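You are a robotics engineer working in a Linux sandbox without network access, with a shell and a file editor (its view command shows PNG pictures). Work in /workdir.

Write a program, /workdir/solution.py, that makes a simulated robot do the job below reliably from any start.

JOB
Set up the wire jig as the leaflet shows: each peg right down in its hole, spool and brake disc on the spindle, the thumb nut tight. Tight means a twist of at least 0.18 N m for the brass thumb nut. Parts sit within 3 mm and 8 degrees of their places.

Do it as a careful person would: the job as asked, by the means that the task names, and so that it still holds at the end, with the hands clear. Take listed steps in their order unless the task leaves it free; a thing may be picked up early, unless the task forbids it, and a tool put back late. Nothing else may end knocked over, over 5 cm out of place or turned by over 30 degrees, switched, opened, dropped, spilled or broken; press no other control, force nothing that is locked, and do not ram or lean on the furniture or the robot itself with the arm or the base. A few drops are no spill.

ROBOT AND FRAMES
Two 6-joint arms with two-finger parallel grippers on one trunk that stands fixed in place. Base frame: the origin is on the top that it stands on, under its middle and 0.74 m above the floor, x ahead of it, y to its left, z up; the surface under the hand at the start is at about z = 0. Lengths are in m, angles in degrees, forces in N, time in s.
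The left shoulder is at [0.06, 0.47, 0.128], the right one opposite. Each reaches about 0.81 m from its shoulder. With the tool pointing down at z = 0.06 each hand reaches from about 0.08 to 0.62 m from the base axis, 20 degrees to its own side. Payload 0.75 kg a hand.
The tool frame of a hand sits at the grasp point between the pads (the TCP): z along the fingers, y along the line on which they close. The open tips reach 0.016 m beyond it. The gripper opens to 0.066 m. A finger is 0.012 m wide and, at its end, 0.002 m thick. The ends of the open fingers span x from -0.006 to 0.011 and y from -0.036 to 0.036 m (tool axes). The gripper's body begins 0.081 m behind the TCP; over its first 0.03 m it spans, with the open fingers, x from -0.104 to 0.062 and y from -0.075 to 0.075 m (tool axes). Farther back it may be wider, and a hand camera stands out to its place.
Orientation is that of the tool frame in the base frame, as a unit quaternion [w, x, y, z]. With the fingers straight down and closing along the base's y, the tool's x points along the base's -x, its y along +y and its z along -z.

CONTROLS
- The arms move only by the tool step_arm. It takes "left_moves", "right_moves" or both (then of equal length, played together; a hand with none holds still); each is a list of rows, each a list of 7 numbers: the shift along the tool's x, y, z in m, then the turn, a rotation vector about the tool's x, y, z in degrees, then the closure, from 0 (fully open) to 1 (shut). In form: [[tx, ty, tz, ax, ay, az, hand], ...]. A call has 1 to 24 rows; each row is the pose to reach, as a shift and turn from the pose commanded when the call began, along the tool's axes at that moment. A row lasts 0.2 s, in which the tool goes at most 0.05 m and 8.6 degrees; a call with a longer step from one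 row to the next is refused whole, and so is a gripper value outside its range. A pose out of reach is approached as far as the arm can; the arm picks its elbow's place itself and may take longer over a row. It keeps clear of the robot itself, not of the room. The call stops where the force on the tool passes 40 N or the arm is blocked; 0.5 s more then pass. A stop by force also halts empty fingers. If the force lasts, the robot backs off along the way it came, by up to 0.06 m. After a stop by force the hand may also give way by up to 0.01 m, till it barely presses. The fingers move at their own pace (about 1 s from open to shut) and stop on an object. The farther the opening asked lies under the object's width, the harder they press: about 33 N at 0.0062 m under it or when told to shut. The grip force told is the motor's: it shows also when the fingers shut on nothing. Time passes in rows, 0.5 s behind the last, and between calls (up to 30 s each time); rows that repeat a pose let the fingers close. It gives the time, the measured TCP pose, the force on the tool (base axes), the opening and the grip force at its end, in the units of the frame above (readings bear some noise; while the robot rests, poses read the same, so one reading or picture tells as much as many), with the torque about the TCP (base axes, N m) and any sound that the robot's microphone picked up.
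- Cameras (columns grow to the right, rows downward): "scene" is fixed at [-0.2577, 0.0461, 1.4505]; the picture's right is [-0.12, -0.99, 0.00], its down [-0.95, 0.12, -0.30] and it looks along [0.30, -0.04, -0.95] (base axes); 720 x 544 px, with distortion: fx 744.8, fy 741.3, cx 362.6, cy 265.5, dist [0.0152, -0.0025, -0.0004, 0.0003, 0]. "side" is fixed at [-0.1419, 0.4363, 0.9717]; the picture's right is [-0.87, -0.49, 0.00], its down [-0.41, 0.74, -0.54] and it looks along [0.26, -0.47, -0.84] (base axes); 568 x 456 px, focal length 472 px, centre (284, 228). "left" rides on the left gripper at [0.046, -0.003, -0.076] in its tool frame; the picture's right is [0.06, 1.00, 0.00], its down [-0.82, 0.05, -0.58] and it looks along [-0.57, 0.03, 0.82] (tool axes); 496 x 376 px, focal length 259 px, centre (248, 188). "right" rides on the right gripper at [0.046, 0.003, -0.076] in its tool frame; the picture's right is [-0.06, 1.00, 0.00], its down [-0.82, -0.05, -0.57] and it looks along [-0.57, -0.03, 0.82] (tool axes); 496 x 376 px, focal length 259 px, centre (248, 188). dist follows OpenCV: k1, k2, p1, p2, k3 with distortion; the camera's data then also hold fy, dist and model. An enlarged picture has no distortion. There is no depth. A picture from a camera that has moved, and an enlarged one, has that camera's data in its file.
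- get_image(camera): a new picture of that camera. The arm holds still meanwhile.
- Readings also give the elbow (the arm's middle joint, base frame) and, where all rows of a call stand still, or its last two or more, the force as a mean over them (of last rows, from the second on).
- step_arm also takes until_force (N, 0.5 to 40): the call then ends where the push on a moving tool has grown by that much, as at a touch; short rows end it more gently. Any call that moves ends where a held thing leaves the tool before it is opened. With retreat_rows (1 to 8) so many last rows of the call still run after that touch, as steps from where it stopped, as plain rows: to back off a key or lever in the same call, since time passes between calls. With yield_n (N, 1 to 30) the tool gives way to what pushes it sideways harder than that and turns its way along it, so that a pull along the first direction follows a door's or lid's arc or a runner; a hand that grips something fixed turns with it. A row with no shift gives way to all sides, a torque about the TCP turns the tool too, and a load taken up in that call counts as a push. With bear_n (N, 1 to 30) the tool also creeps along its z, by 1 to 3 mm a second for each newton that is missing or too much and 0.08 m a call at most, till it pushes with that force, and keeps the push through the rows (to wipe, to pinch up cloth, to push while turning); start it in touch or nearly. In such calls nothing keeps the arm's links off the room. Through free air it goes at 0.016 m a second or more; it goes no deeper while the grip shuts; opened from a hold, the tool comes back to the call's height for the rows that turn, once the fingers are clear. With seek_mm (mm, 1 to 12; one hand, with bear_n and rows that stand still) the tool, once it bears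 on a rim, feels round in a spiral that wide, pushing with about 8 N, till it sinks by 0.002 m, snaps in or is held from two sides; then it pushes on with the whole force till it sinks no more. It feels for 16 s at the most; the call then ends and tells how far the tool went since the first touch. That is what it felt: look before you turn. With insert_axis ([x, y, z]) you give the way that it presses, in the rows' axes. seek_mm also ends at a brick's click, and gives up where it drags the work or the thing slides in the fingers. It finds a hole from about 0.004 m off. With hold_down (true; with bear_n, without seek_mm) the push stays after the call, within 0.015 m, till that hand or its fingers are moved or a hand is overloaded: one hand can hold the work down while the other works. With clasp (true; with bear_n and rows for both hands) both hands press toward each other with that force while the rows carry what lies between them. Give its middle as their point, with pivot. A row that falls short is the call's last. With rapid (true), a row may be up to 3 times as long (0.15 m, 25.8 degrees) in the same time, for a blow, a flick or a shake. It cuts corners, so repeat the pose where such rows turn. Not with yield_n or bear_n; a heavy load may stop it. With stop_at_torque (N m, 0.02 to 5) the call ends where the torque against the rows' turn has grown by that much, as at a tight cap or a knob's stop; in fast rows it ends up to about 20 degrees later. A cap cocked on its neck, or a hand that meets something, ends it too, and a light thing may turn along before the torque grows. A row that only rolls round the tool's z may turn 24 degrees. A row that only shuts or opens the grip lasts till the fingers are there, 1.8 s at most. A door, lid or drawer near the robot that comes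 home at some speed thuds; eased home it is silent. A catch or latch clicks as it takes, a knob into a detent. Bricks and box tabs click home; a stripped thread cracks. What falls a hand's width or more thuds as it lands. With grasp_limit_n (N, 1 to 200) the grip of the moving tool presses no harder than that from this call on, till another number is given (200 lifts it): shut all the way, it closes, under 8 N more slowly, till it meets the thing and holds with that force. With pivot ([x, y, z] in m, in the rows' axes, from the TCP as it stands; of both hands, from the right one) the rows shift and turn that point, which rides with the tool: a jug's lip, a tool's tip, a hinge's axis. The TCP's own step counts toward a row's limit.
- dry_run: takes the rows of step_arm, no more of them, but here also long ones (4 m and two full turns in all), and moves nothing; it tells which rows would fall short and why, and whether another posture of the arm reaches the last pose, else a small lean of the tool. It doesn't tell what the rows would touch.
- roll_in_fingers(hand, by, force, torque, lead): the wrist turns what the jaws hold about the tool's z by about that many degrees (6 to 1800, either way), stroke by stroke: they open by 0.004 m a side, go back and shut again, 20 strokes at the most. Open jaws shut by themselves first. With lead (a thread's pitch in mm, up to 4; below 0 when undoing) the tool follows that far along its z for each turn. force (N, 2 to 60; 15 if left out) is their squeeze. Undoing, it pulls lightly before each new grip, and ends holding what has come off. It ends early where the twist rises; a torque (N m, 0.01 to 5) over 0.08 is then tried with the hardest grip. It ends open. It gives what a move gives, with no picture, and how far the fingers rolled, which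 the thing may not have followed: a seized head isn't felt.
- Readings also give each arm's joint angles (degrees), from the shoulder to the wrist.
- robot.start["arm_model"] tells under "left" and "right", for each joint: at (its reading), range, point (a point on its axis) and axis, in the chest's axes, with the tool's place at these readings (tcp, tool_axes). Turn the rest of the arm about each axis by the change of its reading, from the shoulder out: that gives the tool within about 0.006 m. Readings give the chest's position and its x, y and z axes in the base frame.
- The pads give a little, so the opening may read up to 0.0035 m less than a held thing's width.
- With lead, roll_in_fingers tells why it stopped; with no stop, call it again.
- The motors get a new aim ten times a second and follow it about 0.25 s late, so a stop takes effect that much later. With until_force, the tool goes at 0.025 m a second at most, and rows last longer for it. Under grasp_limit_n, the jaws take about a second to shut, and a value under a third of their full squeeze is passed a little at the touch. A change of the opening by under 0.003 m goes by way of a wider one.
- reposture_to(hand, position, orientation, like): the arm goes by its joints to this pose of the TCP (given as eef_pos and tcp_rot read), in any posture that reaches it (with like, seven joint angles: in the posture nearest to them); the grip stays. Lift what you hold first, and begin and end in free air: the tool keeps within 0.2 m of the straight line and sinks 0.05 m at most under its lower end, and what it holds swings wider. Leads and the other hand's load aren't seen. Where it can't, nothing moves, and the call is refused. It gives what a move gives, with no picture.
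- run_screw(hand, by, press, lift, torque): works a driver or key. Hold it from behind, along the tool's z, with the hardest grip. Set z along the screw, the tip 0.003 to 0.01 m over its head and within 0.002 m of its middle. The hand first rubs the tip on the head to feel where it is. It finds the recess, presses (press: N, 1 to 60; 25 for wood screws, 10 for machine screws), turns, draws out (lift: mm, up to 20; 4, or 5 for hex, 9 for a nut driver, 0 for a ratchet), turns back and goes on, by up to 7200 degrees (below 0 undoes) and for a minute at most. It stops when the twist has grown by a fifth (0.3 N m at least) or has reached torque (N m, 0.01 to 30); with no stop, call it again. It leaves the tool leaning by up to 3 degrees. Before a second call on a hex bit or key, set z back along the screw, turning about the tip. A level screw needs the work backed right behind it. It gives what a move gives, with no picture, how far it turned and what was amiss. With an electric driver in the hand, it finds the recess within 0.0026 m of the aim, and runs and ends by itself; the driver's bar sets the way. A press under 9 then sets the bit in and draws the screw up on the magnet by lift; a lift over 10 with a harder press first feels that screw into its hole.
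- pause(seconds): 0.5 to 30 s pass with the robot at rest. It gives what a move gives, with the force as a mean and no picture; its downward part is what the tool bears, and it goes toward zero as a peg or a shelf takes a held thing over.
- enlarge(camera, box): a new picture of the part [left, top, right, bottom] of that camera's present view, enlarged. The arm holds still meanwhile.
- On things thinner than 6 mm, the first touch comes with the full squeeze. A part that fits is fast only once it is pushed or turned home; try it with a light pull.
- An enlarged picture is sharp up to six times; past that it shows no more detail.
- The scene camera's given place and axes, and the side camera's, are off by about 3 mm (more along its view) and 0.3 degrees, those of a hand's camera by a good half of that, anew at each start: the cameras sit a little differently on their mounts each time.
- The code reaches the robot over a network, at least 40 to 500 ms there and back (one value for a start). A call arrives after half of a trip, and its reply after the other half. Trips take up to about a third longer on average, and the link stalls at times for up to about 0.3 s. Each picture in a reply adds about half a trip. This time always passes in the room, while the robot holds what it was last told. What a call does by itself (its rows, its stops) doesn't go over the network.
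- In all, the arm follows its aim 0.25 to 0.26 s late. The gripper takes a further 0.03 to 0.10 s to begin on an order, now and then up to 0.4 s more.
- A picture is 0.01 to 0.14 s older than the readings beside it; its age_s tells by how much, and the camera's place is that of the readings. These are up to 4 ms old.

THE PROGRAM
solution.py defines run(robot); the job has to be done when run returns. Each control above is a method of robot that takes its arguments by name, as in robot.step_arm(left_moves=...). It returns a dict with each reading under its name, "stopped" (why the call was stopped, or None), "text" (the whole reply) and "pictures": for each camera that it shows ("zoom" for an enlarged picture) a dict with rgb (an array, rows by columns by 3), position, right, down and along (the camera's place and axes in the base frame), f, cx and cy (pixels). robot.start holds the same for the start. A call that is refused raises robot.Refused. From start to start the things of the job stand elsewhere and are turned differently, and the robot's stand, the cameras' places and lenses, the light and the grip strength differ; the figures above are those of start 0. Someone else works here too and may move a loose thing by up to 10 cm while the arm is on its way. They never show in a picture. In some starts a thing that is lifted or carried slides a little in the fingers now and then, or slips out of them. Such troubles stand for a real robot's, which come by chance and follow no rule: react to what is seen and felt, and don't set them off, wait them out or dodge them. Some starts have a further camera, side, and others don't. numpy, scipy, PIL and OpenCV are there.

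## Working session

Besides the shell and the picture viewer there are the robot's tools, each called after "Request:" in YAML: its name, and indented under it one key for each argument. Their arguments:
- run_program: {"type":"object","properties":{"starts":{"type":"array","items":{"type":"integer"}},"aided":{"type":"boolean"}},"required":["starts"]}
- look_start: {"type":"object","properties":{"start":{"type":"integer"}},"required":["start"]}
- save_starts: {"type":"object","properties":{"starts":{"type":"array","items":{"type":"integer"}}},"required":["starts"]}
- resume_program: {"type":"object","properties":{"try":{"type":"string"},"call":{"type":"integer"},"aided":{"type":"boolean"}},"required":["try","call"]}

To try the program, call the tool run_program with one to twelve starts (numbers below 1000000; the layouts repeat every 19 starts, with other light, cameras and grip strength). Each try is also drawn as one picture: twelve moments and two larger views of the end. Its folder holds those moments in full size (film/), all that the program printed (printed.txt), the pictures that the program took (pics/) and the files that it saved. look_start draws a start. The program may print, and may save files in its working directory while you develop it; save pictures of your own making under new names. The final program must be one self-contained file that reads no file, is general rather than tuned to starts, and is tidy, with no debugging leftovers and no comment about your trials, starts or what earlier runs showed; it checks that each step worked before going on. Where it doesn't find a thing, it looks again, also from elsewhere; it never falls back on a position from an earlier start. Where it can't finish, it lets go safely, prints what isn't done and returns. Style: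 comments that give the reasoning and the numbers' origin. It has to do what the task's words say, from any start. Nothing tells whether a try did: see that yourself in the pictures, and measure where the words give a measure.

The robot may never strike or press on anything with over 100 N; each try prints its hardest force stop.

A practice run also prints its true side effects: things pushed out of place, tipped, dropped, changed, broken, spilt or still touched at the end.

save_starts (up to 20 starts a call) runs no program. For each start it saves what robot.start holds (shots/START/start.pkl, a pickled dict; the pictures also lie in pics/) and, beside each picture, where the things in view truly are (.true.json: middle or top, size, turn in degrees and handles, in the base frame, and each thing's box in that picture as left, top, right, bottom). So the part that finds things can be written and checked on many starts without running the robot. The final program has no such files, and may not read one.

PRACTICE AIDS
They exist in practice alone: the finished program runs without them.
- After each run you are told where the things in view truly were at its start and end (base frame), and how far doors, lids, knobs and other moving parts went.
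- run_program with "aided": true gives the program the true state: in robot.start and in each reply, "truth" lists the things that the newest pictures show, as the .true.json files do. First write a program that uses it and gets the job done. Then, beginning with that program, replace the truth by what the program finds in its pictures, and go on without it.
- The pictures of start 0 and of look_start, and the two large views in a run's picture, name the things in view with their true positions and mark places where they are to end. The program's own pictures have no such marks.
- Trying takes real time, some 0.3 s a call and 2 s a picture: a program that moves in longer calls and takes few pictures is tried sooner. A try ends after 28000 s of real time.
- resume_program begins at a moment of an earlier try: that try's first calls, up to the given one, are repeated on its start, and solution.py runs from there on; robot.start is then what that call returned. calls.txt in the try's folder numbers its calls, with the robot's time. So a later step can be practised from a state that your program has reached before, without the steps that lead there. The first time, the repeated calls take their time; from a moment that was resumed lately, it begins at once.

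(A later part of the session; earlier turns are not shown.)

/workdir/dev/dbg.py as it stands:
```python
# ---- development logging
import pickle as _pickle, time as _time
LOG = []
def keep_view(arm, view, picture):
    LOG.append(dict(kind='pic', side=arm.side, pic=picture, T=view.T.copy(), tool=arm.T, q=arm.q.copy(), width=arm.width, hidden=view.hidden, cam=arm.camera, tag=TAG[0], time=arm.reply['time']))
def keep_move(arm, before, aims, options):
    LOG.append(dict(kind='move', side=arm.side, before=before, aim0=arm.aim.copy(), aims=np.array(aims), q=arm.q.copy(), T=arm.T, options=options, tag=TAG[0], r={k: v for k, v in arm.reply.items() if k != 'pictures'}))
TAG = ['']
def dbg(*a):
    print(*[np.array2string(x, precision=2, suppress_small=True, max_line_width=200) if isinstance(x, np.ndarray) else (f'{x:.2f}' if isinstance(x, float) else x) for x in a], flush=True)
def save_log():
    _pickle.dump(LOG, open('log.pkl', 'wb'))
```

View /tmp/m.png

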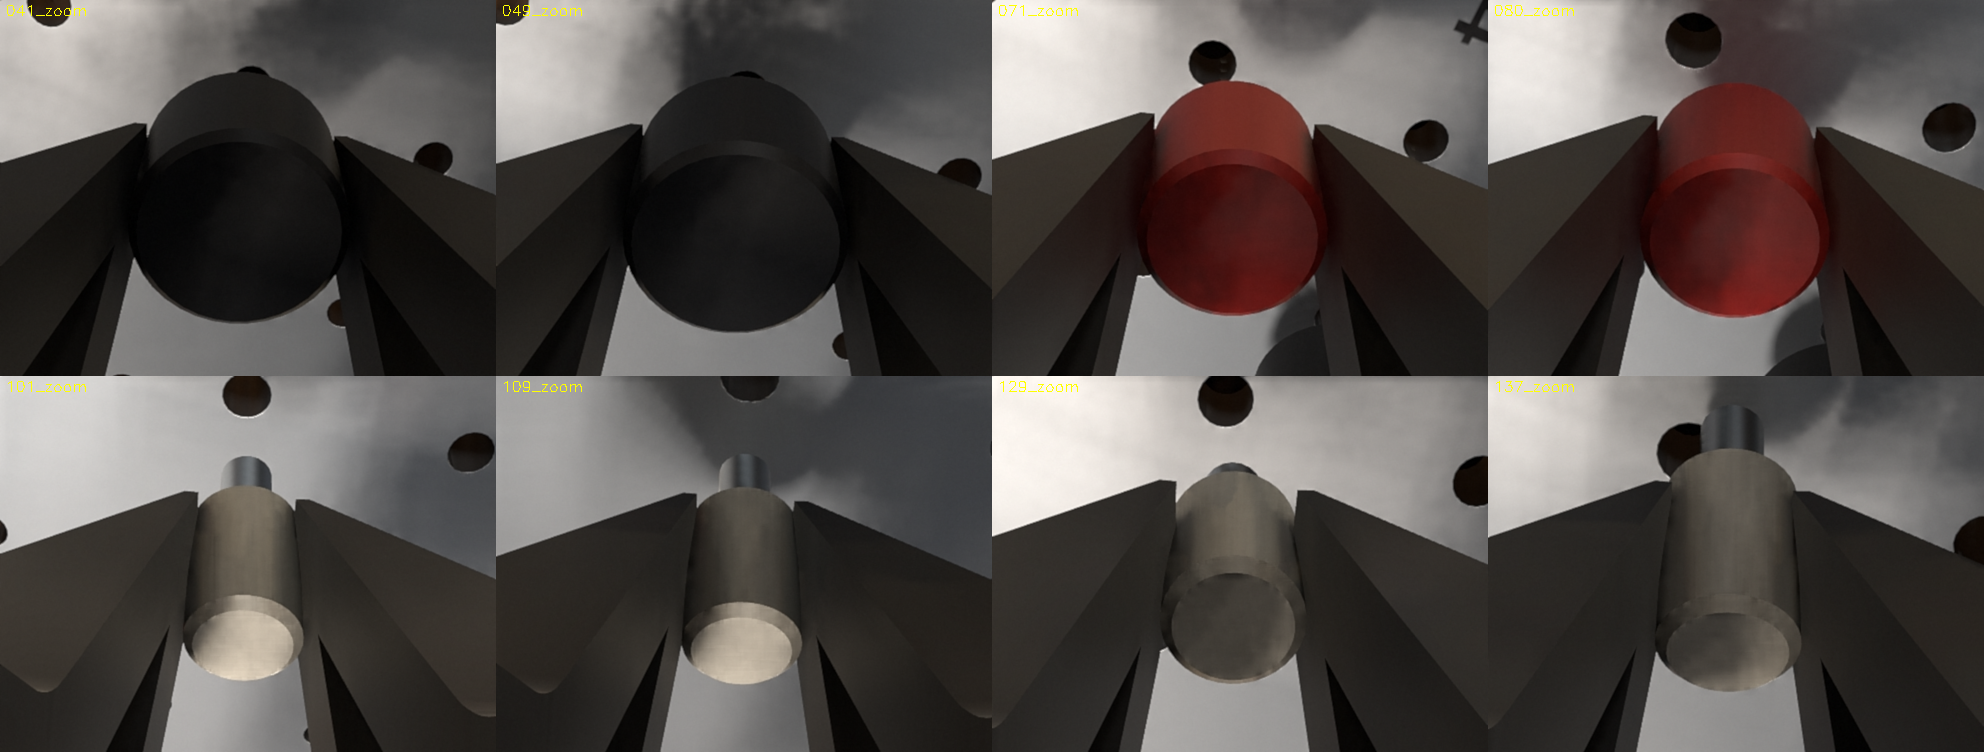

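```bash
cd /workdir && ls dev dev/src runs && cat dev/build.sh && cat dev/src/00_head.py dev/src/10_geom.py dev/src/20_view.py
```

```text
dev:
a1.py
a2.py
a3.py
a4.py
a5.py
a6.py
a7.py
base.py
build.sh
dbg.py
e1.py
e2.py
e3.py
e4.py
lib.py
mont.py
src
vis.py

dev/src:
00_head.py
10_geom.py
20_view.py
25_jig.py
30_arm.py

runs:
002_start0
003_start0
004_start0
005_start1
005_start12
005_start2
005_start3
006_start0
#!/bin/bash
# usage: build.sh [extra file]  -> dev build with debug lines
cd /workdir/dev
( for f in src/*.py; do cat $f; echo; echo; done; cat dbg.py 2>/dev/null; [ -n "$1" ] && cat $1 ) > lib.py
cp lib.py ../solution.py
import math

import cv2
import numpy as np
from scipy.optimize import least_squares
from scipy.spatial.transform import Rotation

MM, DEG = 0.001, math.pi / 180
PIXEL_CENTRE = 0.5
DARK = 12.0
CLEAR_EDGE = 0.03
PLATE_Z = 0.024
PITCH = 0.032
HOLE_R = 0.0032
SPINDLE_X = 0.127
WRIST_TO_TCP = 0.20
NEAR_REACH, FAR_REACH = 0.14, 0.592
LIMIT_MARGIN = 6 * DEG
FULL_OPENING = 0.066
FRICTION = np.radians([0.27, 0.8, 0.45, 0.1, 0.2, 0.3])
SAG = np.radians([0.0, -0.7, 0.0, 0.0, -0.1, 0.0])
STILL = 0.06 * DEG
ROW_SHIFT, ROW_TURN, MOST_ROWS = 0.045, 7.8 * DEG, 24
FINGER_OUTLINE = np.array([[-0.003, -0.0005, 0.017], [0.008, -0.0005, 0.017], [0.008, 0.003, 0.017],
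                           [-0.022, 0.002, -0.05], [0.028, 0.002, -0.05], [0.028, 0.02, -0.05],
                           [0.028, 0.06, -0.05], [-0.022, 0.06, -0.05]])
BOARD_Z = 0.012
SPOT_NOISE = 0.2
UP = np.array([0.0, 0.0, 1.0])


def rot(v):
    """Rotation matrix of a rotation vector (Rodrigues' formula)."""
    x, y, z = v
    a = math.sqrt(x * x + y * y + z * z)
    if a < 1e-12:
        return np.eye(3)
    k = np.array([[0, -z, y], [z, 0, -x], [-y, x, 0]]) / a
    return np.eye(3) + math.sin(a) * k + (1 - math.cos(a)) * k @ k


def rotvec(R):
    return Rotation.from_matrix(R).as_rotvec()


def pose(R, p):
    T = np.eye(4)
    T[:3, :3], T[:3, 3] = R, p
    return T


def inverse(T):
    return pose(T[:3, :3].T, -T[:3, :3].T @ T[:3, 3])


def apply(T, points):
    return np.asarray(points) @ T[:3, :3].T + T[:3, 3]


def shifted(T, d):
    return pose(T[:3, :3], T[:3, 3] + d)


def unit(v):
    return np.asarray(v, float) / np.linalg.norm(v)


def heading(angle):
    return np.array([math.cos(angle), math.sin(angle), 0.0])


def wrap(angle):
    return (angle + math.pi) % (2 * math.pi) - math.pi


def at_height(p, z):
    return np.array([p[0], p[1], z])


def apart(a, b):
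    """Level distance of two points."""
    return math.hypot(a[0] - b[0], a[1] - b[1])


def angle_between(a, b):
    return math.acos(np.clip(unit(a) @ unit(b), -1, 1))


def fingers_down(yaw, lean=0.0):
    """Tool axes with the camera looking along `yaw`; a positive lean points the
    fingers that way too, so that the camera's side is the lower one."""
    return rot([0, 0, yaw]) @ rot([0, -lean, 0]) @ np.diag([-1.0, 1.0, -1.0])


def between(A, B, t):
    w = rotvec(B[:3, :3] @ A[:3, :3].T)
    return pose(rot(w * t) @ A[:3, :3], A[:3, 3] + t * (B[:3, 3] - A[:3, 3]))


def across(axis):
    """Two unit vectors at right angles to an axis and to each other."""
    a = unit(np.cross(axis, [1, 0, 0] if abs(axis[0]) < 0.8 else [0, 1, 0]))
    return a, np.cross(axis, a)
class View:
    """A picture with its camera. T is the camera's pose: right, down, along, place."""

    def __init__(self, picture):
        self.rgb = np.asarray(picture["rgb"])
        self.f = np.array([picture["f"], picture.get("fy", picture["f"])], float)
        self.c = np.array([picture["cx"], picture["cy"]], float) - PIXEL_CENTRE
        self.radial = np.asarray(picture.get("dist", [0, 0]), float)[:2]
        axes = np.array([picture["right"], picture["down"], picture["along"]]).T
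        self.T = pose(Rotation.from_matrix(axes).as_matrix(), picture["position"])
        self.size = np.array(self.rgb.shape[1::-1])
        self.hidden = np.zeros(self.rgb.shape[:2], np.uint8)

    @property
    def eye(self):
        return self.T[:3, 3]

    def project(self, points):
        X = (np.asarray(points) - self.eye) @ self.T[:3, :3]
        n = X[..., :2] / np.maximum(X[..., 2:], 1e-4)
        if self.radial.any():
            r2 = np.minimum((n ** 2).sum(-1, keepdims=True), 1.0)
            n = n * (1 + self.radial[0] * r2 + self.radial[1] * r2 ** 2)
        return n * self.f + self.c

    def on_level(self, uv, z):
        """Where the rays of these pixels meet the height z (pictures without distortion)."""
        n = (np.asarray(uv, float) - self.c) / self.f
        d = np.concatenate([n, np.ones_like(n[..., :1])], -1) @ self.T[:3, :3].T
        return self.eye + d * (z - self.eye[2]) / np.minimum(d[..., 2:], -1e-3)

    def shows(self, uv, margin=2):
        """Which pixels lie in the picture and not behind the hand's own fingers."""
        inside = ((uv >= margin) & (uv <= self.size - 1 - margin)).all(-1)
        ij = np.clip(uv, 0, self.size - 1).round().astype(int)
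        return inside & (self.hidden[ij[..., 1], ij[..., 0]] == 0)

    def sample(self, uv, image=None):
        uv = np.asarray(uv, np.float32)
        grid = uv if uv.ndim == 3 else uv.reshape(1, -1, 2)
        out = cv2.remap(self.rgb if image is None else image, grid, None, cv2.INTER_LINEAR,
                        borderMode=cv2.BORDER_REPLICATE)
        return out.reshape(uv.shape[:-1] + out.shape[2:]).astype(np.float32)

    def box_round(self, points):
        """The box, of the picture's own shape, that holds these points."""
        uv = self.project(points).reshape(-1, 2)
        lo, hi = uv.min(0), uv.max(0)
        half = self.size / 2 * np.clip(((hi - lo) / self.size).max(), 1 / 6, 1)
        mid = np.clip((lo + hi) / 2, half, self.size - half)
        return [float(v) for v in (*(mid - half), *(mid + half))]


class Plan:
    """Views redrawn as seen from straight above on the level z. Every level circle
    is a circle here; one at another height is only scaled about the camera's foot."""

    def __init__(self, views, low, high, z, step):
        self.low, self.z, self.step, self.eye = np.array(low[:2], float), z, step, views[0].eye
        x, y = (np.arange(low[k], high[k], step) for k in (0, 1))
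        grid = np.stack([*np.meshgrid(x, y), np.full((len(y), len(x)), z)], -1)
        self.rgb = np.zeros(grid.shape, np.float32)
        self.seen = np.zeros(grid.shape[:2], bool)
        for view in views:
            uv = view.project(grid)
            part, rgb = view.shows(uv), view.sample(uv)
            both = part & self.seen
            if both.sum() > 500:    # each picture has an exposure of its own
                rgb *= np.median((self.rgb[both] + 1) / (rgb[both] + 1), axis=0)
            self.rgb[part] = rgb[part]
            self.seen |= part
        # Steps of log brightness are the same in sun and shade.
        soft = np.log(cv2.GaussianBlur(self.rgb, (0, 0), 0.8) + DARK)
        inner = cv2.erode(self.seen.astype(np.uint8), np.ones((5, 5), np.uint8))[..., None]
        self.gx = cv2.Sobel(soft, cv2.CV_32F, 1, 0, scale=0.125) * inner
        self.gy = cv2.Sobel(soft, cv2.CV_32F, 0, 1, scale=0.125) * inner

    def scale(self, z):
        return (self.eye[2] - self.z) / (self.eye[2] - z)

    def pixel(self, points):
        points = np.asarray(points)
        flat = self.eye[:2] + (points[..., :2] - self.eye[:2]) * self.scale(points[..., 2:])
        return (flat - self.low) / self.step

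    def point(self, pixel, z):
        flat = self.low + np.asarray(pixel, float) * self.step
        return at_height(self.eye[:2] + (flat - self.eye[:2]) / self.scale(z), z)

    def colour(self, points):
        ij = np.clip(self.pixel(points).round().astype(int), 0, np.array(self.seen.shape[::-1]) - 1)
        return self.rgb[ij[..., 1], ij[..., 0]]

    def edge_along(self, angle):
        """How clearly (0 to 1) each pixel is an edge whose normal points along `angle`."""
        c, s = math.cos(angle), math.sin(angle)
        normal = np.sqrt(((self.gx * c + self.gy * s) ** 2).mean(2))
        tangent = np.sqrt(((self.gy * c - self.gx * s) ** 2).mean(2))
        return np.clip((normal - 1.5 * tangent) / CLEAR_EDGE, 0, 1)

    def outline_score(self, offsets, normals):
        """For each pixel the share of an outline, laid round it, that lies on edges."""
        if not hasattr(self, "edges"):
            self.edges = [self.edge_along(k * math.pi / 12) for k in range(12)]
        h, w = self.seen.shape
        total = np.zeros((h, w), np.float32)
        for (dx, dy), normal in zip(np.round(offsets).astype(int), normals):
            if abs(dx) < w and abs(dy) < h:
                edge = self.edges[round(normal / math.pi * 12) % 12]
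                total[max(-dy, 0):h - max(dy, 0), max(-dx, 0):w - max(dx, 0)] += \
                    edge[max(dy, 0):h - max(-dy, 0), max(dx, 0):w - max(-dx, 0)]
        return total / len(offsets)

    def circles(self, radius, z, least):
        """(score, middle) of the level circles of that radius at that height, best first."""
        a = np.arange(24) * math.pi / 12
        r = radius * self.scale(z) / self.step
        score = self.outline_score(r * np.c_[np.cos(a), np.sin(a)], a)
        return [(s, self.point(ij, z)) for s, ij in peaks(score, r, least)]


def peaks(score, spacing, least):
    n = 2 * int(spacing) + 1
    top = (score >= cv2.dilate(score, np.ones((n, n), np.uint8))) & (score >= least)
    found = []
    for s, i, j in sorted(zip(-score[top], *np.nonzero(top))):
        if all(math.hypot(j - x, i - y) > spacing for _, (x, y) in found):
            found.append((-s, (j, i)))
    return found
```

```bash
cd /workdir && cat dev/src/25_jig.py dev/src/30_arm.py dev/dbg.py dev/e4.py dev/mont.py
```

```text
GRID = np.array([[i * PITCH, j * PITCH, 0.0] for j in range(-2, 3) for i in range(-2, 3)])


def dark_spots(rgb, size):
    """Middles of the roundish spots, up to `size` pixels wide, that are much darker than
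    what lies round them."""
    grey = cv2.GaussianBlur(np.asarray(rgb, np.float32).mean(2), (0, 0), 0.7)
    n = 2 * int(size) + 1
    ground = cv2.morphologyEx(grey, cv2.MORPH_CLOSE, cv2.getStructuringElement(cv2.MORPH_ELLIPSE, (n, n)))
    dark = ((grey < 0.65 * ground) & (ground > 35)).astype(np.uint8)
    _, labels, stats, middles = cv2.connectedComponentsWithStats(dark)
    spots = []
    for k, (x, y, w, h, area) in enumerate(stats):
        if k and area >= 6 and x > 0 and y > 0 and x + w < grey.shape[1] and y + h < grey.shape[0]:
            spread = np.linalg.eigvalsh(np.cov(np.nonzero(labels[y:y + h, x:x + w] == k), bias=True)) + 1 / 12
            full = 4 * math.pi * math.sqrt(spread[0] * spread[1])    # an ellipse's area
            if area > 0.93 * full and spread[0] > 0.1 * spread[1]:
                spots.append([*middles[k], 4 * math.sqrt(spread[1])])
    return np.array(spots).reshape(-1, 3)


def match(points, marks, tolerance):
    """Index pairs of the points that have a mark within the tolerance, and of those marks."""
    if not len(points) or not len(marks):
        return np.zeros(0, int), np.zeros(0, int)
    d = np.linalg.norm(points[:, None, :2] - marks[None, :, :2], axis=2)
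    near = np.nonzero(d.min(1) < tolerance)[0]
    return near, d.argmin(1)[near]


def fit_lattice(marks, pitch, nodes, tolerance):
    """The level pose that lays most of the nodes on marks, and how many those are."""
    best, count = None, 0
    for middle in marks:
        d = marks - middle
        for step in d[np.abs(np.hypot(d[:, 0], d[:, 1]) - pitch) < tolerance]:
            R = rot([0, 0, math.atan2(step[1], step[0])])
            for node in nodes:
                T = pose(R, middle - R @ node)
                n = len(match(apply(T, nodes), marks, 2 * tolerance)[0])
                if n > count:
                    best, count = T, n
        if count == len(nodes):
            break
    for _ in range(2 if best is not None else 0):
        i, j = match(apply(best, nodes), marks, 2 * tolerance)
        a, b = nodes[i] - nodes[i].mean(0), marks[j] - marks[j].mean(0)
        R = rot([0, 0, math.atan2(np.cross(a, b)[:, 2].sum(), (a * b).sum())])
        best, count = pose(R, marks[j].mean(0) - R @ nodes[i].mean(0)), len(i)
    return best, count


def find_jig(plan):
    """The plate's pose (x towards the spindle, origin in its middle hole), or None."""
    size = 2 * HOLE_R * plan.scale(PLATE_Z) / plan.step
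    spots = dark_spots(plan.rgb, 1.2 * size)
    spots = spots[np.abs(spots[:, 2] / size - 1) < 0.4]
    marks = np.array([plan.point(s[:2], PLATE_Z) for s in spots]).reshape(-1, 3)
    # Only spots with two neighbours a pitch away can be holes.
    d = np.linalg.norm(marks[:, None] - marks[None], axis=2)
    T, count = fit_lattice(marks[(np.abs(d - PITCH) < 1.5 * MM).sum(1) >= 2], PITCH, GRID, 1.5 * MM)
    if count < 21:      # with fewer, a whole row might be missing
        return None
    # The brown board shows beside the plate on the spindle's side only.
    board = [[x, y, BOARD_Z - PLATE_Z] for x in (0.115, 0.135, 0.15) for y in (-0.06, -0.045, 0.045, 0.06)]

    def brownness(T):
        rgb = plan.colour(apply(T, board)) + 1
        return np.median(rgb[:, 0] / rgb[:, 2])

    return max((T @ pose(rot([0, 0, k * math.pi / 2]), [0, 0, 0]) for k in range(4)), key=brownness)


def camera_from_holes(view, holes, doubt):
    """The camera's true pose from the plate's holes, with its weight (inverse covariance), or
    None. view.T is the guess; where it puts the holes may be wrong by `doubt`."""
    spots = dark_spots(view.rgb, 0.06 * view.f[0])
    spots = spots[view.shows(spots[:, :2])]
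    marks = view.on_level(spots[:, :2], PLATE_Z)
    width = spots[:, 2] / view.f[0] * ((marks - view.eye) @ view.T[:3, 2])
    sized = (width > HOLE_R) & (width < 3.2 * HOLE_R)
    spots, marks, guess = spots[sized, :2], marks[sized], view.T
    loose = np.r_[[doubt] * 3, [doubt / 0.25] * 3]

    def place(x):
        view.T = pose(rot(x[3:]) @ guess[:3, :3], guess[:3, 3] + x[:3])

    def misfit(x, i, j):
        place(x)
        return np.r_[(view.project(holes[j]) - spots[i]).ravel() / SPOT_NOISE, x / loose]

    shifts = [np.zeros(3)]
    if doubt > PITCH / 4 and len(marks):    # any hole near the most central spot may be its own
        mark = marks[np.linalg.norm(marks - np.median(marks, 0), axis=1).argmin()]
        shifts = [hole - mark for hole in holes if apart(hole, mark) < 2 * doubt]
    best, top = None, 0
    for shift in shifts:
        x, fit = np.r_[shift, 0, 0, 0], None
        for tolerance in (min(PITCH / 4, 2 * doubt), 3 * MM, MM):
            place(x)
            i, j = match(view.on_level(spots, PLATE_Z), holes, tolerance)
            if len(i) < 3:
                fit = None
                break
            fit = least_squares(misfit, x, args=(i, j), loss="soft_l1", f_scale=2, x_scale=loose)
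            x = fit.x
        if fit is not None:
            place(x)
            # Holes that should show and don't speak against a fit that is off by a row.
            score = len(i) - 0.5 * (view.shows(view.project(holes), 8).sum() - len(i)) * (len(shifts) > 1)
            if score > top:
                J = fit.jac[:-6]
                best, top = (view.T, J.T @ J, len(i)), score
    view.T = guess
    if best is None or (len(shifts) > 1 and top < 8):
        return None
    # However sharp the picture, the readings beside it have their rounding and noise.
    C, H, count = best
    noise = np.diag(np.r_[[0.15 * MM] * 3, [0.05 * DEG] * 3] ** -2)
    return C, H - H @ np.linalg.solve(H + noise, H), count
class Chain:
    """The arm's kinematics as the motors read them, from robot.start["arm_model"]."""

    def __init__(self, start, side):
        model = start["arm_model"][side]
        self.used = [k for k, axis in enumerate(model["axis"]) if any(axis)]
        chest = pose(np.array(start["chest axes"]).T, start["chest position"])
        self.at = np.radians(model["at"])[self.used]
        self.limits = np.radians(model["range"])[self.used]
        self.points = apply(chest, np.array(model["point"])[self.used])
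        self.axes = [unit(chest[:3, :3] @ model["axis"][k]) for k in self.used]
        axes = Rotation.from_matrix(np.array(model["tool_axes"]).T).as_matrix()
        self.tool = chest @ pose(axes, model["tcp"])
        self.shoulder = self.points[1]

    def frames(self, q):
        """The tool's pose, and a point on each joint's axis with that axis."""
        G, points, axes = np.eye(4), [], []
        for axis, point, turn in zip(self.axes, self.points, q - self.at):
            axes.append(G[:3, :3] @ axis)
            points.append(G[:3, :3] @ point + G[:3, 3])
            R = rot(axis * turn)
            G = G @ pose(R, point - R @ point)
        return G @ self.tool, np.array(points), np.array(axes)

    def forward(self, q):
        return self.frames(q)[0]

    def solve(self, T, q):
        """Joint angles near q that give the pose T, or None (Newton's method)."""
        for _ in range(25):
            F, points, axes = self.frames(q)
            error = np.r_[T[:3, 3] - F[:3, 3], rotvec(T[:3, :3] @ F[:3, :3].T)]
            if np.abs(error).max() < 1e-5:
                return q
            J = np.vstack([np.cross(axes, F[:3, 3] - points).T, axes.T])
            step = np.linalg.solve(J.T @ J + 1e-6 * np.eye(6), J.T @ error)
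            q = q + step * min(1, 0.5 / np.abs(step).max())
        return None

    def posture(self, T):
        """The elbow-up posture for the pose T, or None if it isn't well within reach."""
        wrist = T[:3, 3] - WRIST_TO_TCP * T[:3, 2]
        if not NEAR_REACH < np.linalg.norm(wrist - self.shoulder) < FAR_REACH:
            return None
        q = np.radians([0.0, 10.0, 85.0, 0.0, 85.0, 0.0])
        for joint, way in ((0, wrist - self.shoulder), (5, -T[:3, 0])):
            F, _, axes = self.frames(q)
            now = F[:3, 3] - self.shoulder if joint == 0 else -F[:3, 0]
            q[joint] += wrap(math.atan2(way[1], way[0]) - math.atan2(now[1], now[0])) * np.sign(axes[joint][2])
        q = self.solve(T, q)
        if q is None:
            return None
        q = wrap(q)
        inside = (q > self.limits[:, 0] + LIMIT_MARGIN) & (q < self.limits[:, 1] - LIMIT_MARGIN)
        return q if inside.all() and q[4] > 2 * LIMIT_MARGIN else None


class Arm:
    """One arm. All poses that go in and out are true ones, in the jig's world: the
    difference from the readings is learnt from what the hand's camera sees."""

    # Spread of the unknowns: 6 joint zeros, the camera's place and turn on the hand, the
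    # arm's place in the scene camera's world, and the droop of 4 joints per metre of lever.
    PRIOR = np.r_[[3 * DEG] * 6, [2 * MM] * 3, [0.2 * DEG] * 3, 10 * MM, 10 * MM, 2 * MM,
                  1.5 * DEG, 1.5 * DEG, 3 * DEG, 3 * DEG]

    def __init__(self, robot, side):
        self.robot, self.side = robot, side
        self.chain = Chain(robot.start, side)
        self.mount = inverse(self.chain.tool) @ View(robot.start["pictures"][side]).T
        self.errors, self.sightings = np.zeros(len(self.PRIOR)), []
        self.note(robot.start)
        self.aim, self.rested = self.q + SAG, False
        self.closure = 1 - self.width / FULL_OPENING
        self.camera_size = np.array(robot.start["pictures"][side]["rgb"].shape[1::-1])
        self.blank = robot.start["pictures"][side]

    def note(self, reply):
        """Keep the readings of a reply. The pose is told more finely than the joints."""
        self.reply, side = reply, self.side
        w, x, y, z = reply[side + "_tcp_rot"]
        T = pose(Rotation.from_quat([x, y, z, w]).as_matrix(), reply[side + "_eef_pos"])
        told = np.radians(reply[side + "_joint angles"])[self.chain.used]
        fine = self.chain.solve(T, told)
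        self.q = told if fine is None or np.abs(fine - told).max() > DEG else fine
        self.width = reply[side + "_grip_width"]
        return reply

    # ---- readings and truth

    def levers(self, q):
        """The lever of the hand's weight about each of the four middle joints."""
        T, points, axes = self.chain.frames(q)
        return np.cross(axes, T[:3, 3] - 0.6 * WRIST_TO_TCP * T[:3, 2] - points)[1:5, 2]

    def joint_errors(self, q):
        return self.errors[:6] + np.r_[0, self.errors[15:] * self.levers(q), 0]

    def true_pose(self, q):
        return shifted(self.chain.forward(q + self.joint_errors(q)), self.errors[12:15])

    @property
    def T(self):
        return self.true_pose(self.q)

    @property
    def camera(self):
        """The camera's true pose in the tool's frame."""
        return pose(rot(self.errors[9:12]) @ self.mount[:3, :3], self.mount[:3, 3] + self.errors[6:9])

    def joints_for(self, T, near=None):
        """The joint readings at which the tool truly has the pose T, or None."""
        T = shifted(T, -self.errors[12:15])
        q = self.chain.posture(T) if near is None else self.chain.solve(T, near + self.joint_errors(near))
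        return None if q is None else q - self.joint_errors(q - self.joint_errors(q))

    def learn(self, C, weight):
        """Take in that the camera now truly has the pose C; `weight` is the inverse of that
        pose's covariance. All sightings so far are fitted anew (Gauss-Newton)."""
        self.sightings.append((self.q.copy(), self.levers(self.q), C, weight))
        for _ in range(3):
            H, g = np.diag(self.PRIOR ** -2), -self.errors * self.PRIOR ** -2
            for q, levers, seen, W in self.sightings:
                T, points, axes = self.chain.frames(q + self.errors[:6] + np.r_[0, self.errors[15:] * levers, 0])
                model = T @ self.camera
                J = np.zeros((6, len(g)))
                J[:, :6] = np.vstack([np.cross(axes, model[:3, 3] - points).T, axes.T])
                J[:3, 6:9] = J[3:, 9:12] = T[:3, :3]
                J[:3, 12:15] = np.eye(3)
                J[:, 15:] = J[:, 1:5] * levers
                miss = np.r_[seen[:3, 3] - model[:3, 3] - self.errors[12:15],
                             rotvec(seen[:3, :3] @ model[:3, :3].T)]
                H, g = H + J.T @ W @ J, g + J.T @ W @ miss
            self.errors = self.errors + np.linalg.solve(H, g)

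    # ---- seeing

    def frame(self, picture):
        """A View of a picture of this hand, at the camera's true pose, the fingers masked."""
        view = View(picture)
        view.T = self.camera
        for sign in (1, -1):
            outline = view.project(FINGER_OUTLINE * [1, sign, 1] + [0, sign * self.width / 2, 0])
            cv2.fillConvexPoly(view.hidden, cv2.convexHull(outline.clip(-2e4, 2e4).astype(np.int32)), 1)
        view.T = self.T @ self.camera
        return view

    def look(self, at=None):
        """A new picture, enlarged round the points `at` if they are given."""
        if not self.rested:
            self.note(self.robot.pause(seconds=0.5))    # the joints creep a little after a move
            self.rested = True
        if at is None:
            picture = self.robot.get_image(camera=self.side)["pictures"][self.side]
        else:
            box = self.frame(self.blank).box_round(at)
            picture = self.robot.enlarge(camera=self.side, box=box)["pictures"]["zoom"]
        view = self.frame(picture)
        keep_view(self, view, picture)  # DBG
        return view

    # ---- moving

    def send(self, aims, **options):
        """One step_arm call through these joint aims. Rows count from the pose last commanded."""
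        origin = inverse(self.chain.forward(self.aim))
        rows = []
        for aim in aims:
            D = origin @ self.chain.forward(aim)
            rows.append([float(v) for v in (*D[:3, 3], *np.degrees(rotvec(D[:3, :3])), self.closure)])
        before = self.q
        reply = self.note(self.robot.step_arm(**{self.side + "_moves": rows}, **options))
        self.rested = False
        keep_move(self, before, aims, options)  # DBG
        # The commanded pose is never told, and stops change it. But each joint rests within
        # its friction of it, so the readings keep the reckoning from drifting.
        self.aim = np.clip(aims[-1], self.q + SAG - FRICTION, self.q + SAG + FRICTION)
        return reply

    def follow(self, path, **options):
        """Move through these joint readings. A joint moves only once its aim leads it by its
        friction, so each aim is put that far ahead, in the way that the joint has to go."""
        aims, aim, q = [], self.aim.copy(), self.q.copy()
        for goal in path:
            moving = np.abs(goal - q) > STILL
            ahead = np.where(moving, goal + SAG + np.sign(goal - q) * FRICTION, aim)
            A, B = self.chain.forward(aim), self.chain.forward(ahead)
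            n = max(1, math.ceil(np.linalg.norm(A[:3, 3] - B[:3, 3]) / ROW_SHIFT),
                    math.ceil(np.linalg.norm(rotvec(A[:3, :3].T @ B[:3, :3])) / ROW_TURN))
            aims += [aim + (ahead - aim) * (k + 1) / n for k in range(n)]
            aim, q = ahead, np.where(moving, goal, q)
        for k in range(0, len(aims), MOST_ROWS):
            reply = self.send(aims[k:k + MOST_ROWS], **options)
            if reply["stopped"]:
                return reply["stopped"]
        return None

    def line(self, goals, step):
        """Joint readings along straight lines through these true poses, a row per `step`."""
        path, A, q = [], self.T, self.q
        for B in goals:
            n = max(1, math.ceil(np.linalg.norm(A[:3, 3] - B[:3, 3]) / step),
                    math.ceil(np.linalg.norm(rotvec(A[:3, :3].T @ B[:3, :3])) / (0.7 * ROW_TURN)))
            for k in range(n):
                q = self.joints_for(between(A, B, (k + 1) / n), q)
                if q is None:
                    raise Trouble("the arm doesn't reach there")
                path.append(q)
            A = B
        return path

    def slide(self, *goals, step=0.015, **options):
        return self.follow(self.line(goals, step), **options)

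    def miss(self, goal, point):
        """How far a point of the tool is from where the goal pose has it."""
        return apply(goal, point) - apply(self.T, point)

    def settle(self, goal, point, tolerance, tries=4):
        """Correct until a point of the tool is where the goal pose has it, within `tolerance`
        sideways and twice that in height."""
        for _ in range(tries):
            miss = self.miss(goal, point)
            if math.hypot(*miss[:2]) < tolerance and abs(miss[2]) < 2 * tolerance:
                return True
            if self.slide(goal):
                return False
        return False

    def grip(self, width, **options):
        """Open or shut the fingers to that width, with the arm still."""
        self.closure = float(np.clip(1 - width / FULL_OPENING, 0, 1))
        return self.send([self.aim] * 2, **options)


class Trouble(Exception):
    """A step didn't work; the caller lets go safely and tries again."""
# ---- development logging
import pickle as _pickle, time as _time
LOG = []
def keep_view(arm, view, picture):
    LOG.append(dict(kind='pic', side=arm.side, pic=picture, T=view.T.copy(), tool=arm.T, q=arm.q.copy(), width=arm.width, hidden=view.hidden, cam=arm.camera, tag=TAG[0], time=arm.reply['time']))
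def keep_move(arm, before, aims, options):
    LOG.append(dict(kind='move', side=arm.side, before=before, aim0=arm.aim.copy(), aims=np.array(aims), q=arm.q.copy(), T=arm.T, options=options, tag=TAG[0], r={k: v for k, v in arm.reply.items() if k != 'pictures'}))
TAG = ['']
def dbg(*a):
    print(*[np.array2string(x, precision=2, suppress_small=True, max_line_width=200) if isinstance(x, np.ndarray) else (f'{x:.2f}' if isinstance(x, float) else x) for x in a], flush=True)
def save_log():
    _pickle.dump(LOG, open('log.pkl', 'wb'))
def extra(r):
    return ' | '.join(l for l in r['text'].split('\n') if not l.startswith(('left_','right_','chest','time','left joints','right joints')))
def swing(arm,T):
    q=arm.joints_for(T); A=arm.T
    n=int(max(2,np.linalg.norm(A[:3,3]-T[:3,3])/0.03,np.abs(q-arm.q).max()/(6*DEG)))+1
    return arm.follow([arm.q+(q-arm.q)*(k+1)/n for k in range(n)])
def run(robot):
  try:
    L=Arm(robot,'left'); truth=robot.start['truth']
    v=View(robot.start['pictures']['scene'])
    z=View(robot.enlarge(camera='scene',box=v.box_round([[.05,.13,0],[.3,-.2,0],[.05,-.2,0],[.3,.13,0]]))['pictures']['zoom'])
    jig=find_jig(Plan([z],(0,-.25),(.4,.2),0.02,0.001)); dbg(jig[:3,3]*1e3,jig[:3,0]*100)
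    holes=apply(jig,GRID); c=jig[:3,3]; d=c-L.chain.shoulder; az=math.atan2(d[1],d[0])
    swing(L,pose(fingers_down(az),at_height(c-0.2*heading(az),0.22)))
    for k,(yaw,lean,back,zz) in enumerate([(0,-10,0,.17),(50,0,0,.10),(-50,15,0,.10),(0,20,.07,.11),(0,-10,-.03,.09)]):
        swing(L,pose(fingers_down(az+yaw*DEG,lean*DEG),at_height(c-back*heading(az),zz)))
        v=L.look(); C,W,n=camera_from_holes(v,holes,0.025 if k==0 else 0.006); dbg('cal',n,(C-v.T)[:3,3]*1e3,rotvec(C[:3,:3]@v.T[:3,:3].T)/DEG); L.learn(C,W)
    dbg(L.errors[:6]/DEG,L.errors[6:9]*1e3,L.errors[12:15]*1e3,L.errors[15:]/DEG)
    for name,r,h,lean,off in [('black',.012,16,0,0),('red',.009,10,0,.002),('white',.006,6,15,0),('white',.006,12,0,.003)]:
        t=[t for t in truth if name in t['name']][0]; truth.remove(t); p=at_height(t['centre'],.039)
        d=p-L.chain.shoulder; R=fingers_down(math.atan2(d[1],d[0]),lean*DEG); g=np.array([.0025,0,.0])
        G=pose(R,p-[0,0,0.008]-R@[.0025,0,.007]); L.closure=1-(2*r+.016)/.066
        TAG[0]=name+' find'; swing(L,shifted(G,[0,0,.055])); v=L.look()
        P=Plan([v],p[:2]-.035,p[:2]+.035,.039,.0005); s,p2=P.circles(r,.039,.3)[0]; dbg(name,s,(p2-p)*1e3)
        G=pose(R,p2-[0,0,0.008]-R@[.0025,0,.007]); TAG[0]=name+' down'
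        L.slide(shifted(G,[0,0,.02])); dbg('miss',L.miss(shifted(G,[0,0,.02]),g)*1e3)
        L.slide(G,step=.007); dbg('miss',L.miss(G,g)*1e3); L.settle(G,g,.001); dbg('miss',L.miss(G,g)*1e3)
        L.grip(0); dbg('width',L.width*1e3,L.reply['left_finger_force'],L.miss(G,g)*1e3, extra(L.reply))
        tip=apply(inverse(L.T),p2-[0,0,.029]); tip[1]=0; axis=L.T[:3,:3].T@UP; axis[1]=0
        TAG[0]=name+' lift'; G=L.T
        dbg(L.slide(shifted(G,[0,0,.016]),step=.004),L.slide(shifted(G,[0,0,.06])),L.width*1e3)
        hole=holes[h]; d=hole-L.chain.shoulder; R=fingers_down(math.atan2(d[1],d[0]),math.atan2(axis[0],-axis[2])*-1); dbg('axis',R@axis,tip*1e3)
        H=pose(R,hole+[off,0,0]-R@tip); swing(L,shifted(H,[0,0,.05])); L.slide(shifted(H,[0,0,.025]))
        TAG[0]=name+' hover'; v=L.look(); C,W,n=camera_from_holes(v,holes,0.003); dbg('cal',n,(C-v.T)[:3,3]*1e3); L.learn(C,W)
        L.look(at=apply(L.T,[tip+axis*a+[b*(r+.004),e*(r+.004),0] for a in(0,.031) for b in(-1,1) for e in (-1,1)]))
        H1=shifted(H,[0,0,.004]); L.slide(H1,step=.007); dbg('miss',L.miss(H1,tip)*1e3)
        for k in range(3): L.slide(H1); dbg('miss',L.miss(H1,tip)*1e3)
        TAG[0]=name+' seek'; t0=L.reply['time']
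        rr=L.send([L.aim]*2,bear_n=10,seek_mm=4,insert_axis=[float(-a) for a in axis]); dbg('seek',rr['time']-t0,-L.miss(H,tip)*1e3,rr['left_contact_force'],rr['stopped'],extra(rr))
        L.look(at=apply(L.T,[tip+axis*a+[b*(r+.004),e*(r+.004),0] for a in(0,.031) for b in(-1,1) for e in (-1,1)]))
        L.grip(2*r+.012); dbg('open',-L.miss(H,tip)*1e3); G=L.T; L.slide(shifted(G,[0,0,.02]),shifted(G,[0,0,.07]),step=.01); L.look()
  finally: save_log()
import sys,cv2,numpy as np,os
def mont(files,out,cols=3,w=496,h=376):
    ims=[]
    for f in files:
        im=cv2.imread(f) if isinstance(f,str) else f
        s=min(w/im.shape[1],h/im.shape[0]); im=cv2.resize(im,None,fx=s,fy=s,interpolation=cv2.INTER_AREA)
        c=np.zeros((h,w,3),np.uint8); c[:im.shape[0],:im.shape[1]]=im[:h,:w]
        if isinstance(f,str): cv2.putText(c,os.path.basename(f)[:-4],(5,15),0,0.5,(0,255,255),1)
        ims.append(c)
    while len(ims)%cols: ims.append(ims[0]*0)
    cv2.imwrite(out,np.vstack([np.hstack(ims[i:i+cols]) for i in range(0,len(ims),cols)]))
if __name__=='__main__': mont(sys.argv[2:],'/tmp/m.png',int(sys.argv[1]))
```

```bash
cd /workdir && cat runs/006_start0/printed.txt | head -120; cat runs/006_start0/calls.txt | head -20
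```

```text
[182.03 -19.7   24.  ] [  -0.74 -100.      0.  ]
cal 23 [ 9.13 -6.19 -0.14] [ 2.63 -3.07  0.21]
cal 18 [ 0.51  1.72 -0.17] [-0.06  0.08  0.02]
cal 17 [ 1.44 -1.1  -0.29] [ 0.17  0.6  -0.08]
cal 22 [ 1.15  0.8  -0.05] [-0.11  0.16 -0.08]
cal 15 [-0.74  0.04 -0.04] [-0.15 -0.16  0.04]
[ 1.43  0.02  0.43 -3.59  1.51  0.9 ] [-0.78  0.75 -1.29] [15.54 -6.91 -1.58] [ 0.01  0.2  -0.21  0.49]
black 1.0 [ 7.5 -3.5  0. ]
miss [-0.26 -1.46  1.12]
miss [-0.33 -2.73  2.56]
miss [0.52 0.36 0.53]
width 22.60 32.50 [0.16 0.74 0.15] 
None None 22.60
axis [-0.  0.  1.] [ 3.05  0.   27.84]
cal 10 [ 0.34 -0.16  0.28]
miss [ 1.07 -0.26  3.37]
miss [ 0.62 -0.45  5.84]
miss [0.62 0.56 1.04]
miss [-1.23  1.9  -1.66]
seek 18.10 [ 0.62 -5.45 -0.2 ] [-3.5, 5.1, 9.4] None the left tool went since the first touch: [-0.0023, -0.0005, -0.0018]
open [ 3.01 -3.53 -7.6 ]
red 0.896861 [ 9.5 -4.   0. ]
miss [ 1.87 -2.27 -0.21]
miss [ 0.78 -1.32  2.49]
miss [ 0.22 -0.75  0.01]
width 16.60 32.20 [-0.31  0.11 -0.61] 
None None 16.60
axis [ 0. -0.  1.] [ 2.81  0.   28.61]
cal 6 [ 0.4   0.33 -0.34]
miss [1.67 0.09 3.29]
miss [ 1.81 -0.28  3.37]
miss [ 1.53 -1.2   2.74]
miss [-1.6  -1.92  0.82]
seek 18.30 [ 4.5  -7.04  1.55] [-5.2, 4.5, 10.7] None the left tool went since the first touch: [0.0009, -0.0013, 0.0]
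open [15.   -4.27 -4.04]
white 0.9770233 [ 9.5 -4.   0. ]
miss [ 0.01 -2.83  3.08]
miss [ 0.45 -2.26  1.53]
miss [-0.03 -0.66  1.6 ]
width 10.40 32.70 [-0.54 -0.07  1.61] 
None None 10.40
axis [ 0. -0.  1.] [ 7.5   0.   25.73]
cal 9 [ 0.01 -0.13 -0.32]
miss [ 1.16 -0.67  2.67]
miss [ 1.   -0.91  2.59]
miss [-0.87 -1.8   1.29]
miss [-1.35  0.96  0.33]
seek 18.30 [  1.87 -10.95   1.71] [-3.4, 6.2, 8.9] None the left tool went since the first touch: [0.0002, -0.001, -0.0003]
open [ 9.87 -7.41 -5.62]
white 0.9781901 [ 7.5 -4.   0. ]
miss [-1.32 -1.59  1.45]
miss [-0.7  -0.81  0.41]
miss [-0.22  0.15 -1.82]
width 10.70 33.20 [ 0.04 -0.33 -2.31] 
None None 10.70
axis [ 0. -0.  1.] [ 2.58  0.   30.31]
cal 8 [-0.26  0.06 -0.18]
miss [ 1.24 -0.27  1.68]
miss [0.67 0.86 1.67]
miss [0.28 0.74 1.69]
miss [-0.88 -2.01  1.55]
seek 18.10 [ 1.58 -2.03  0.51] [-1.0, 4.9, 8.5] None the left tool went since the first touch: [-0.0008, 0.0028, -0.0016]
open [ 0.08  1.05 -8.67]
1 0.1 s enlarge
2 4.2 s step_arm
3 7.1 s step_arm
4 8.3 s pause
5 8.4 s get_image
6 11.1 s step_arm
7 12.3 s pause
8 12.4 s get_image
9 17.1 s step_arm
10 18.2 s pause
11 18.4 s get_image
12 21.4 s step_arm
13 22.6 s pause
14 22.8 s get_image
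15 26.0 s step_arm
16 27.2 s pause
17 27.4 s get_image
18 31.6 s step_arm
19 32.8 s pause
20 33.0 s get_image
```

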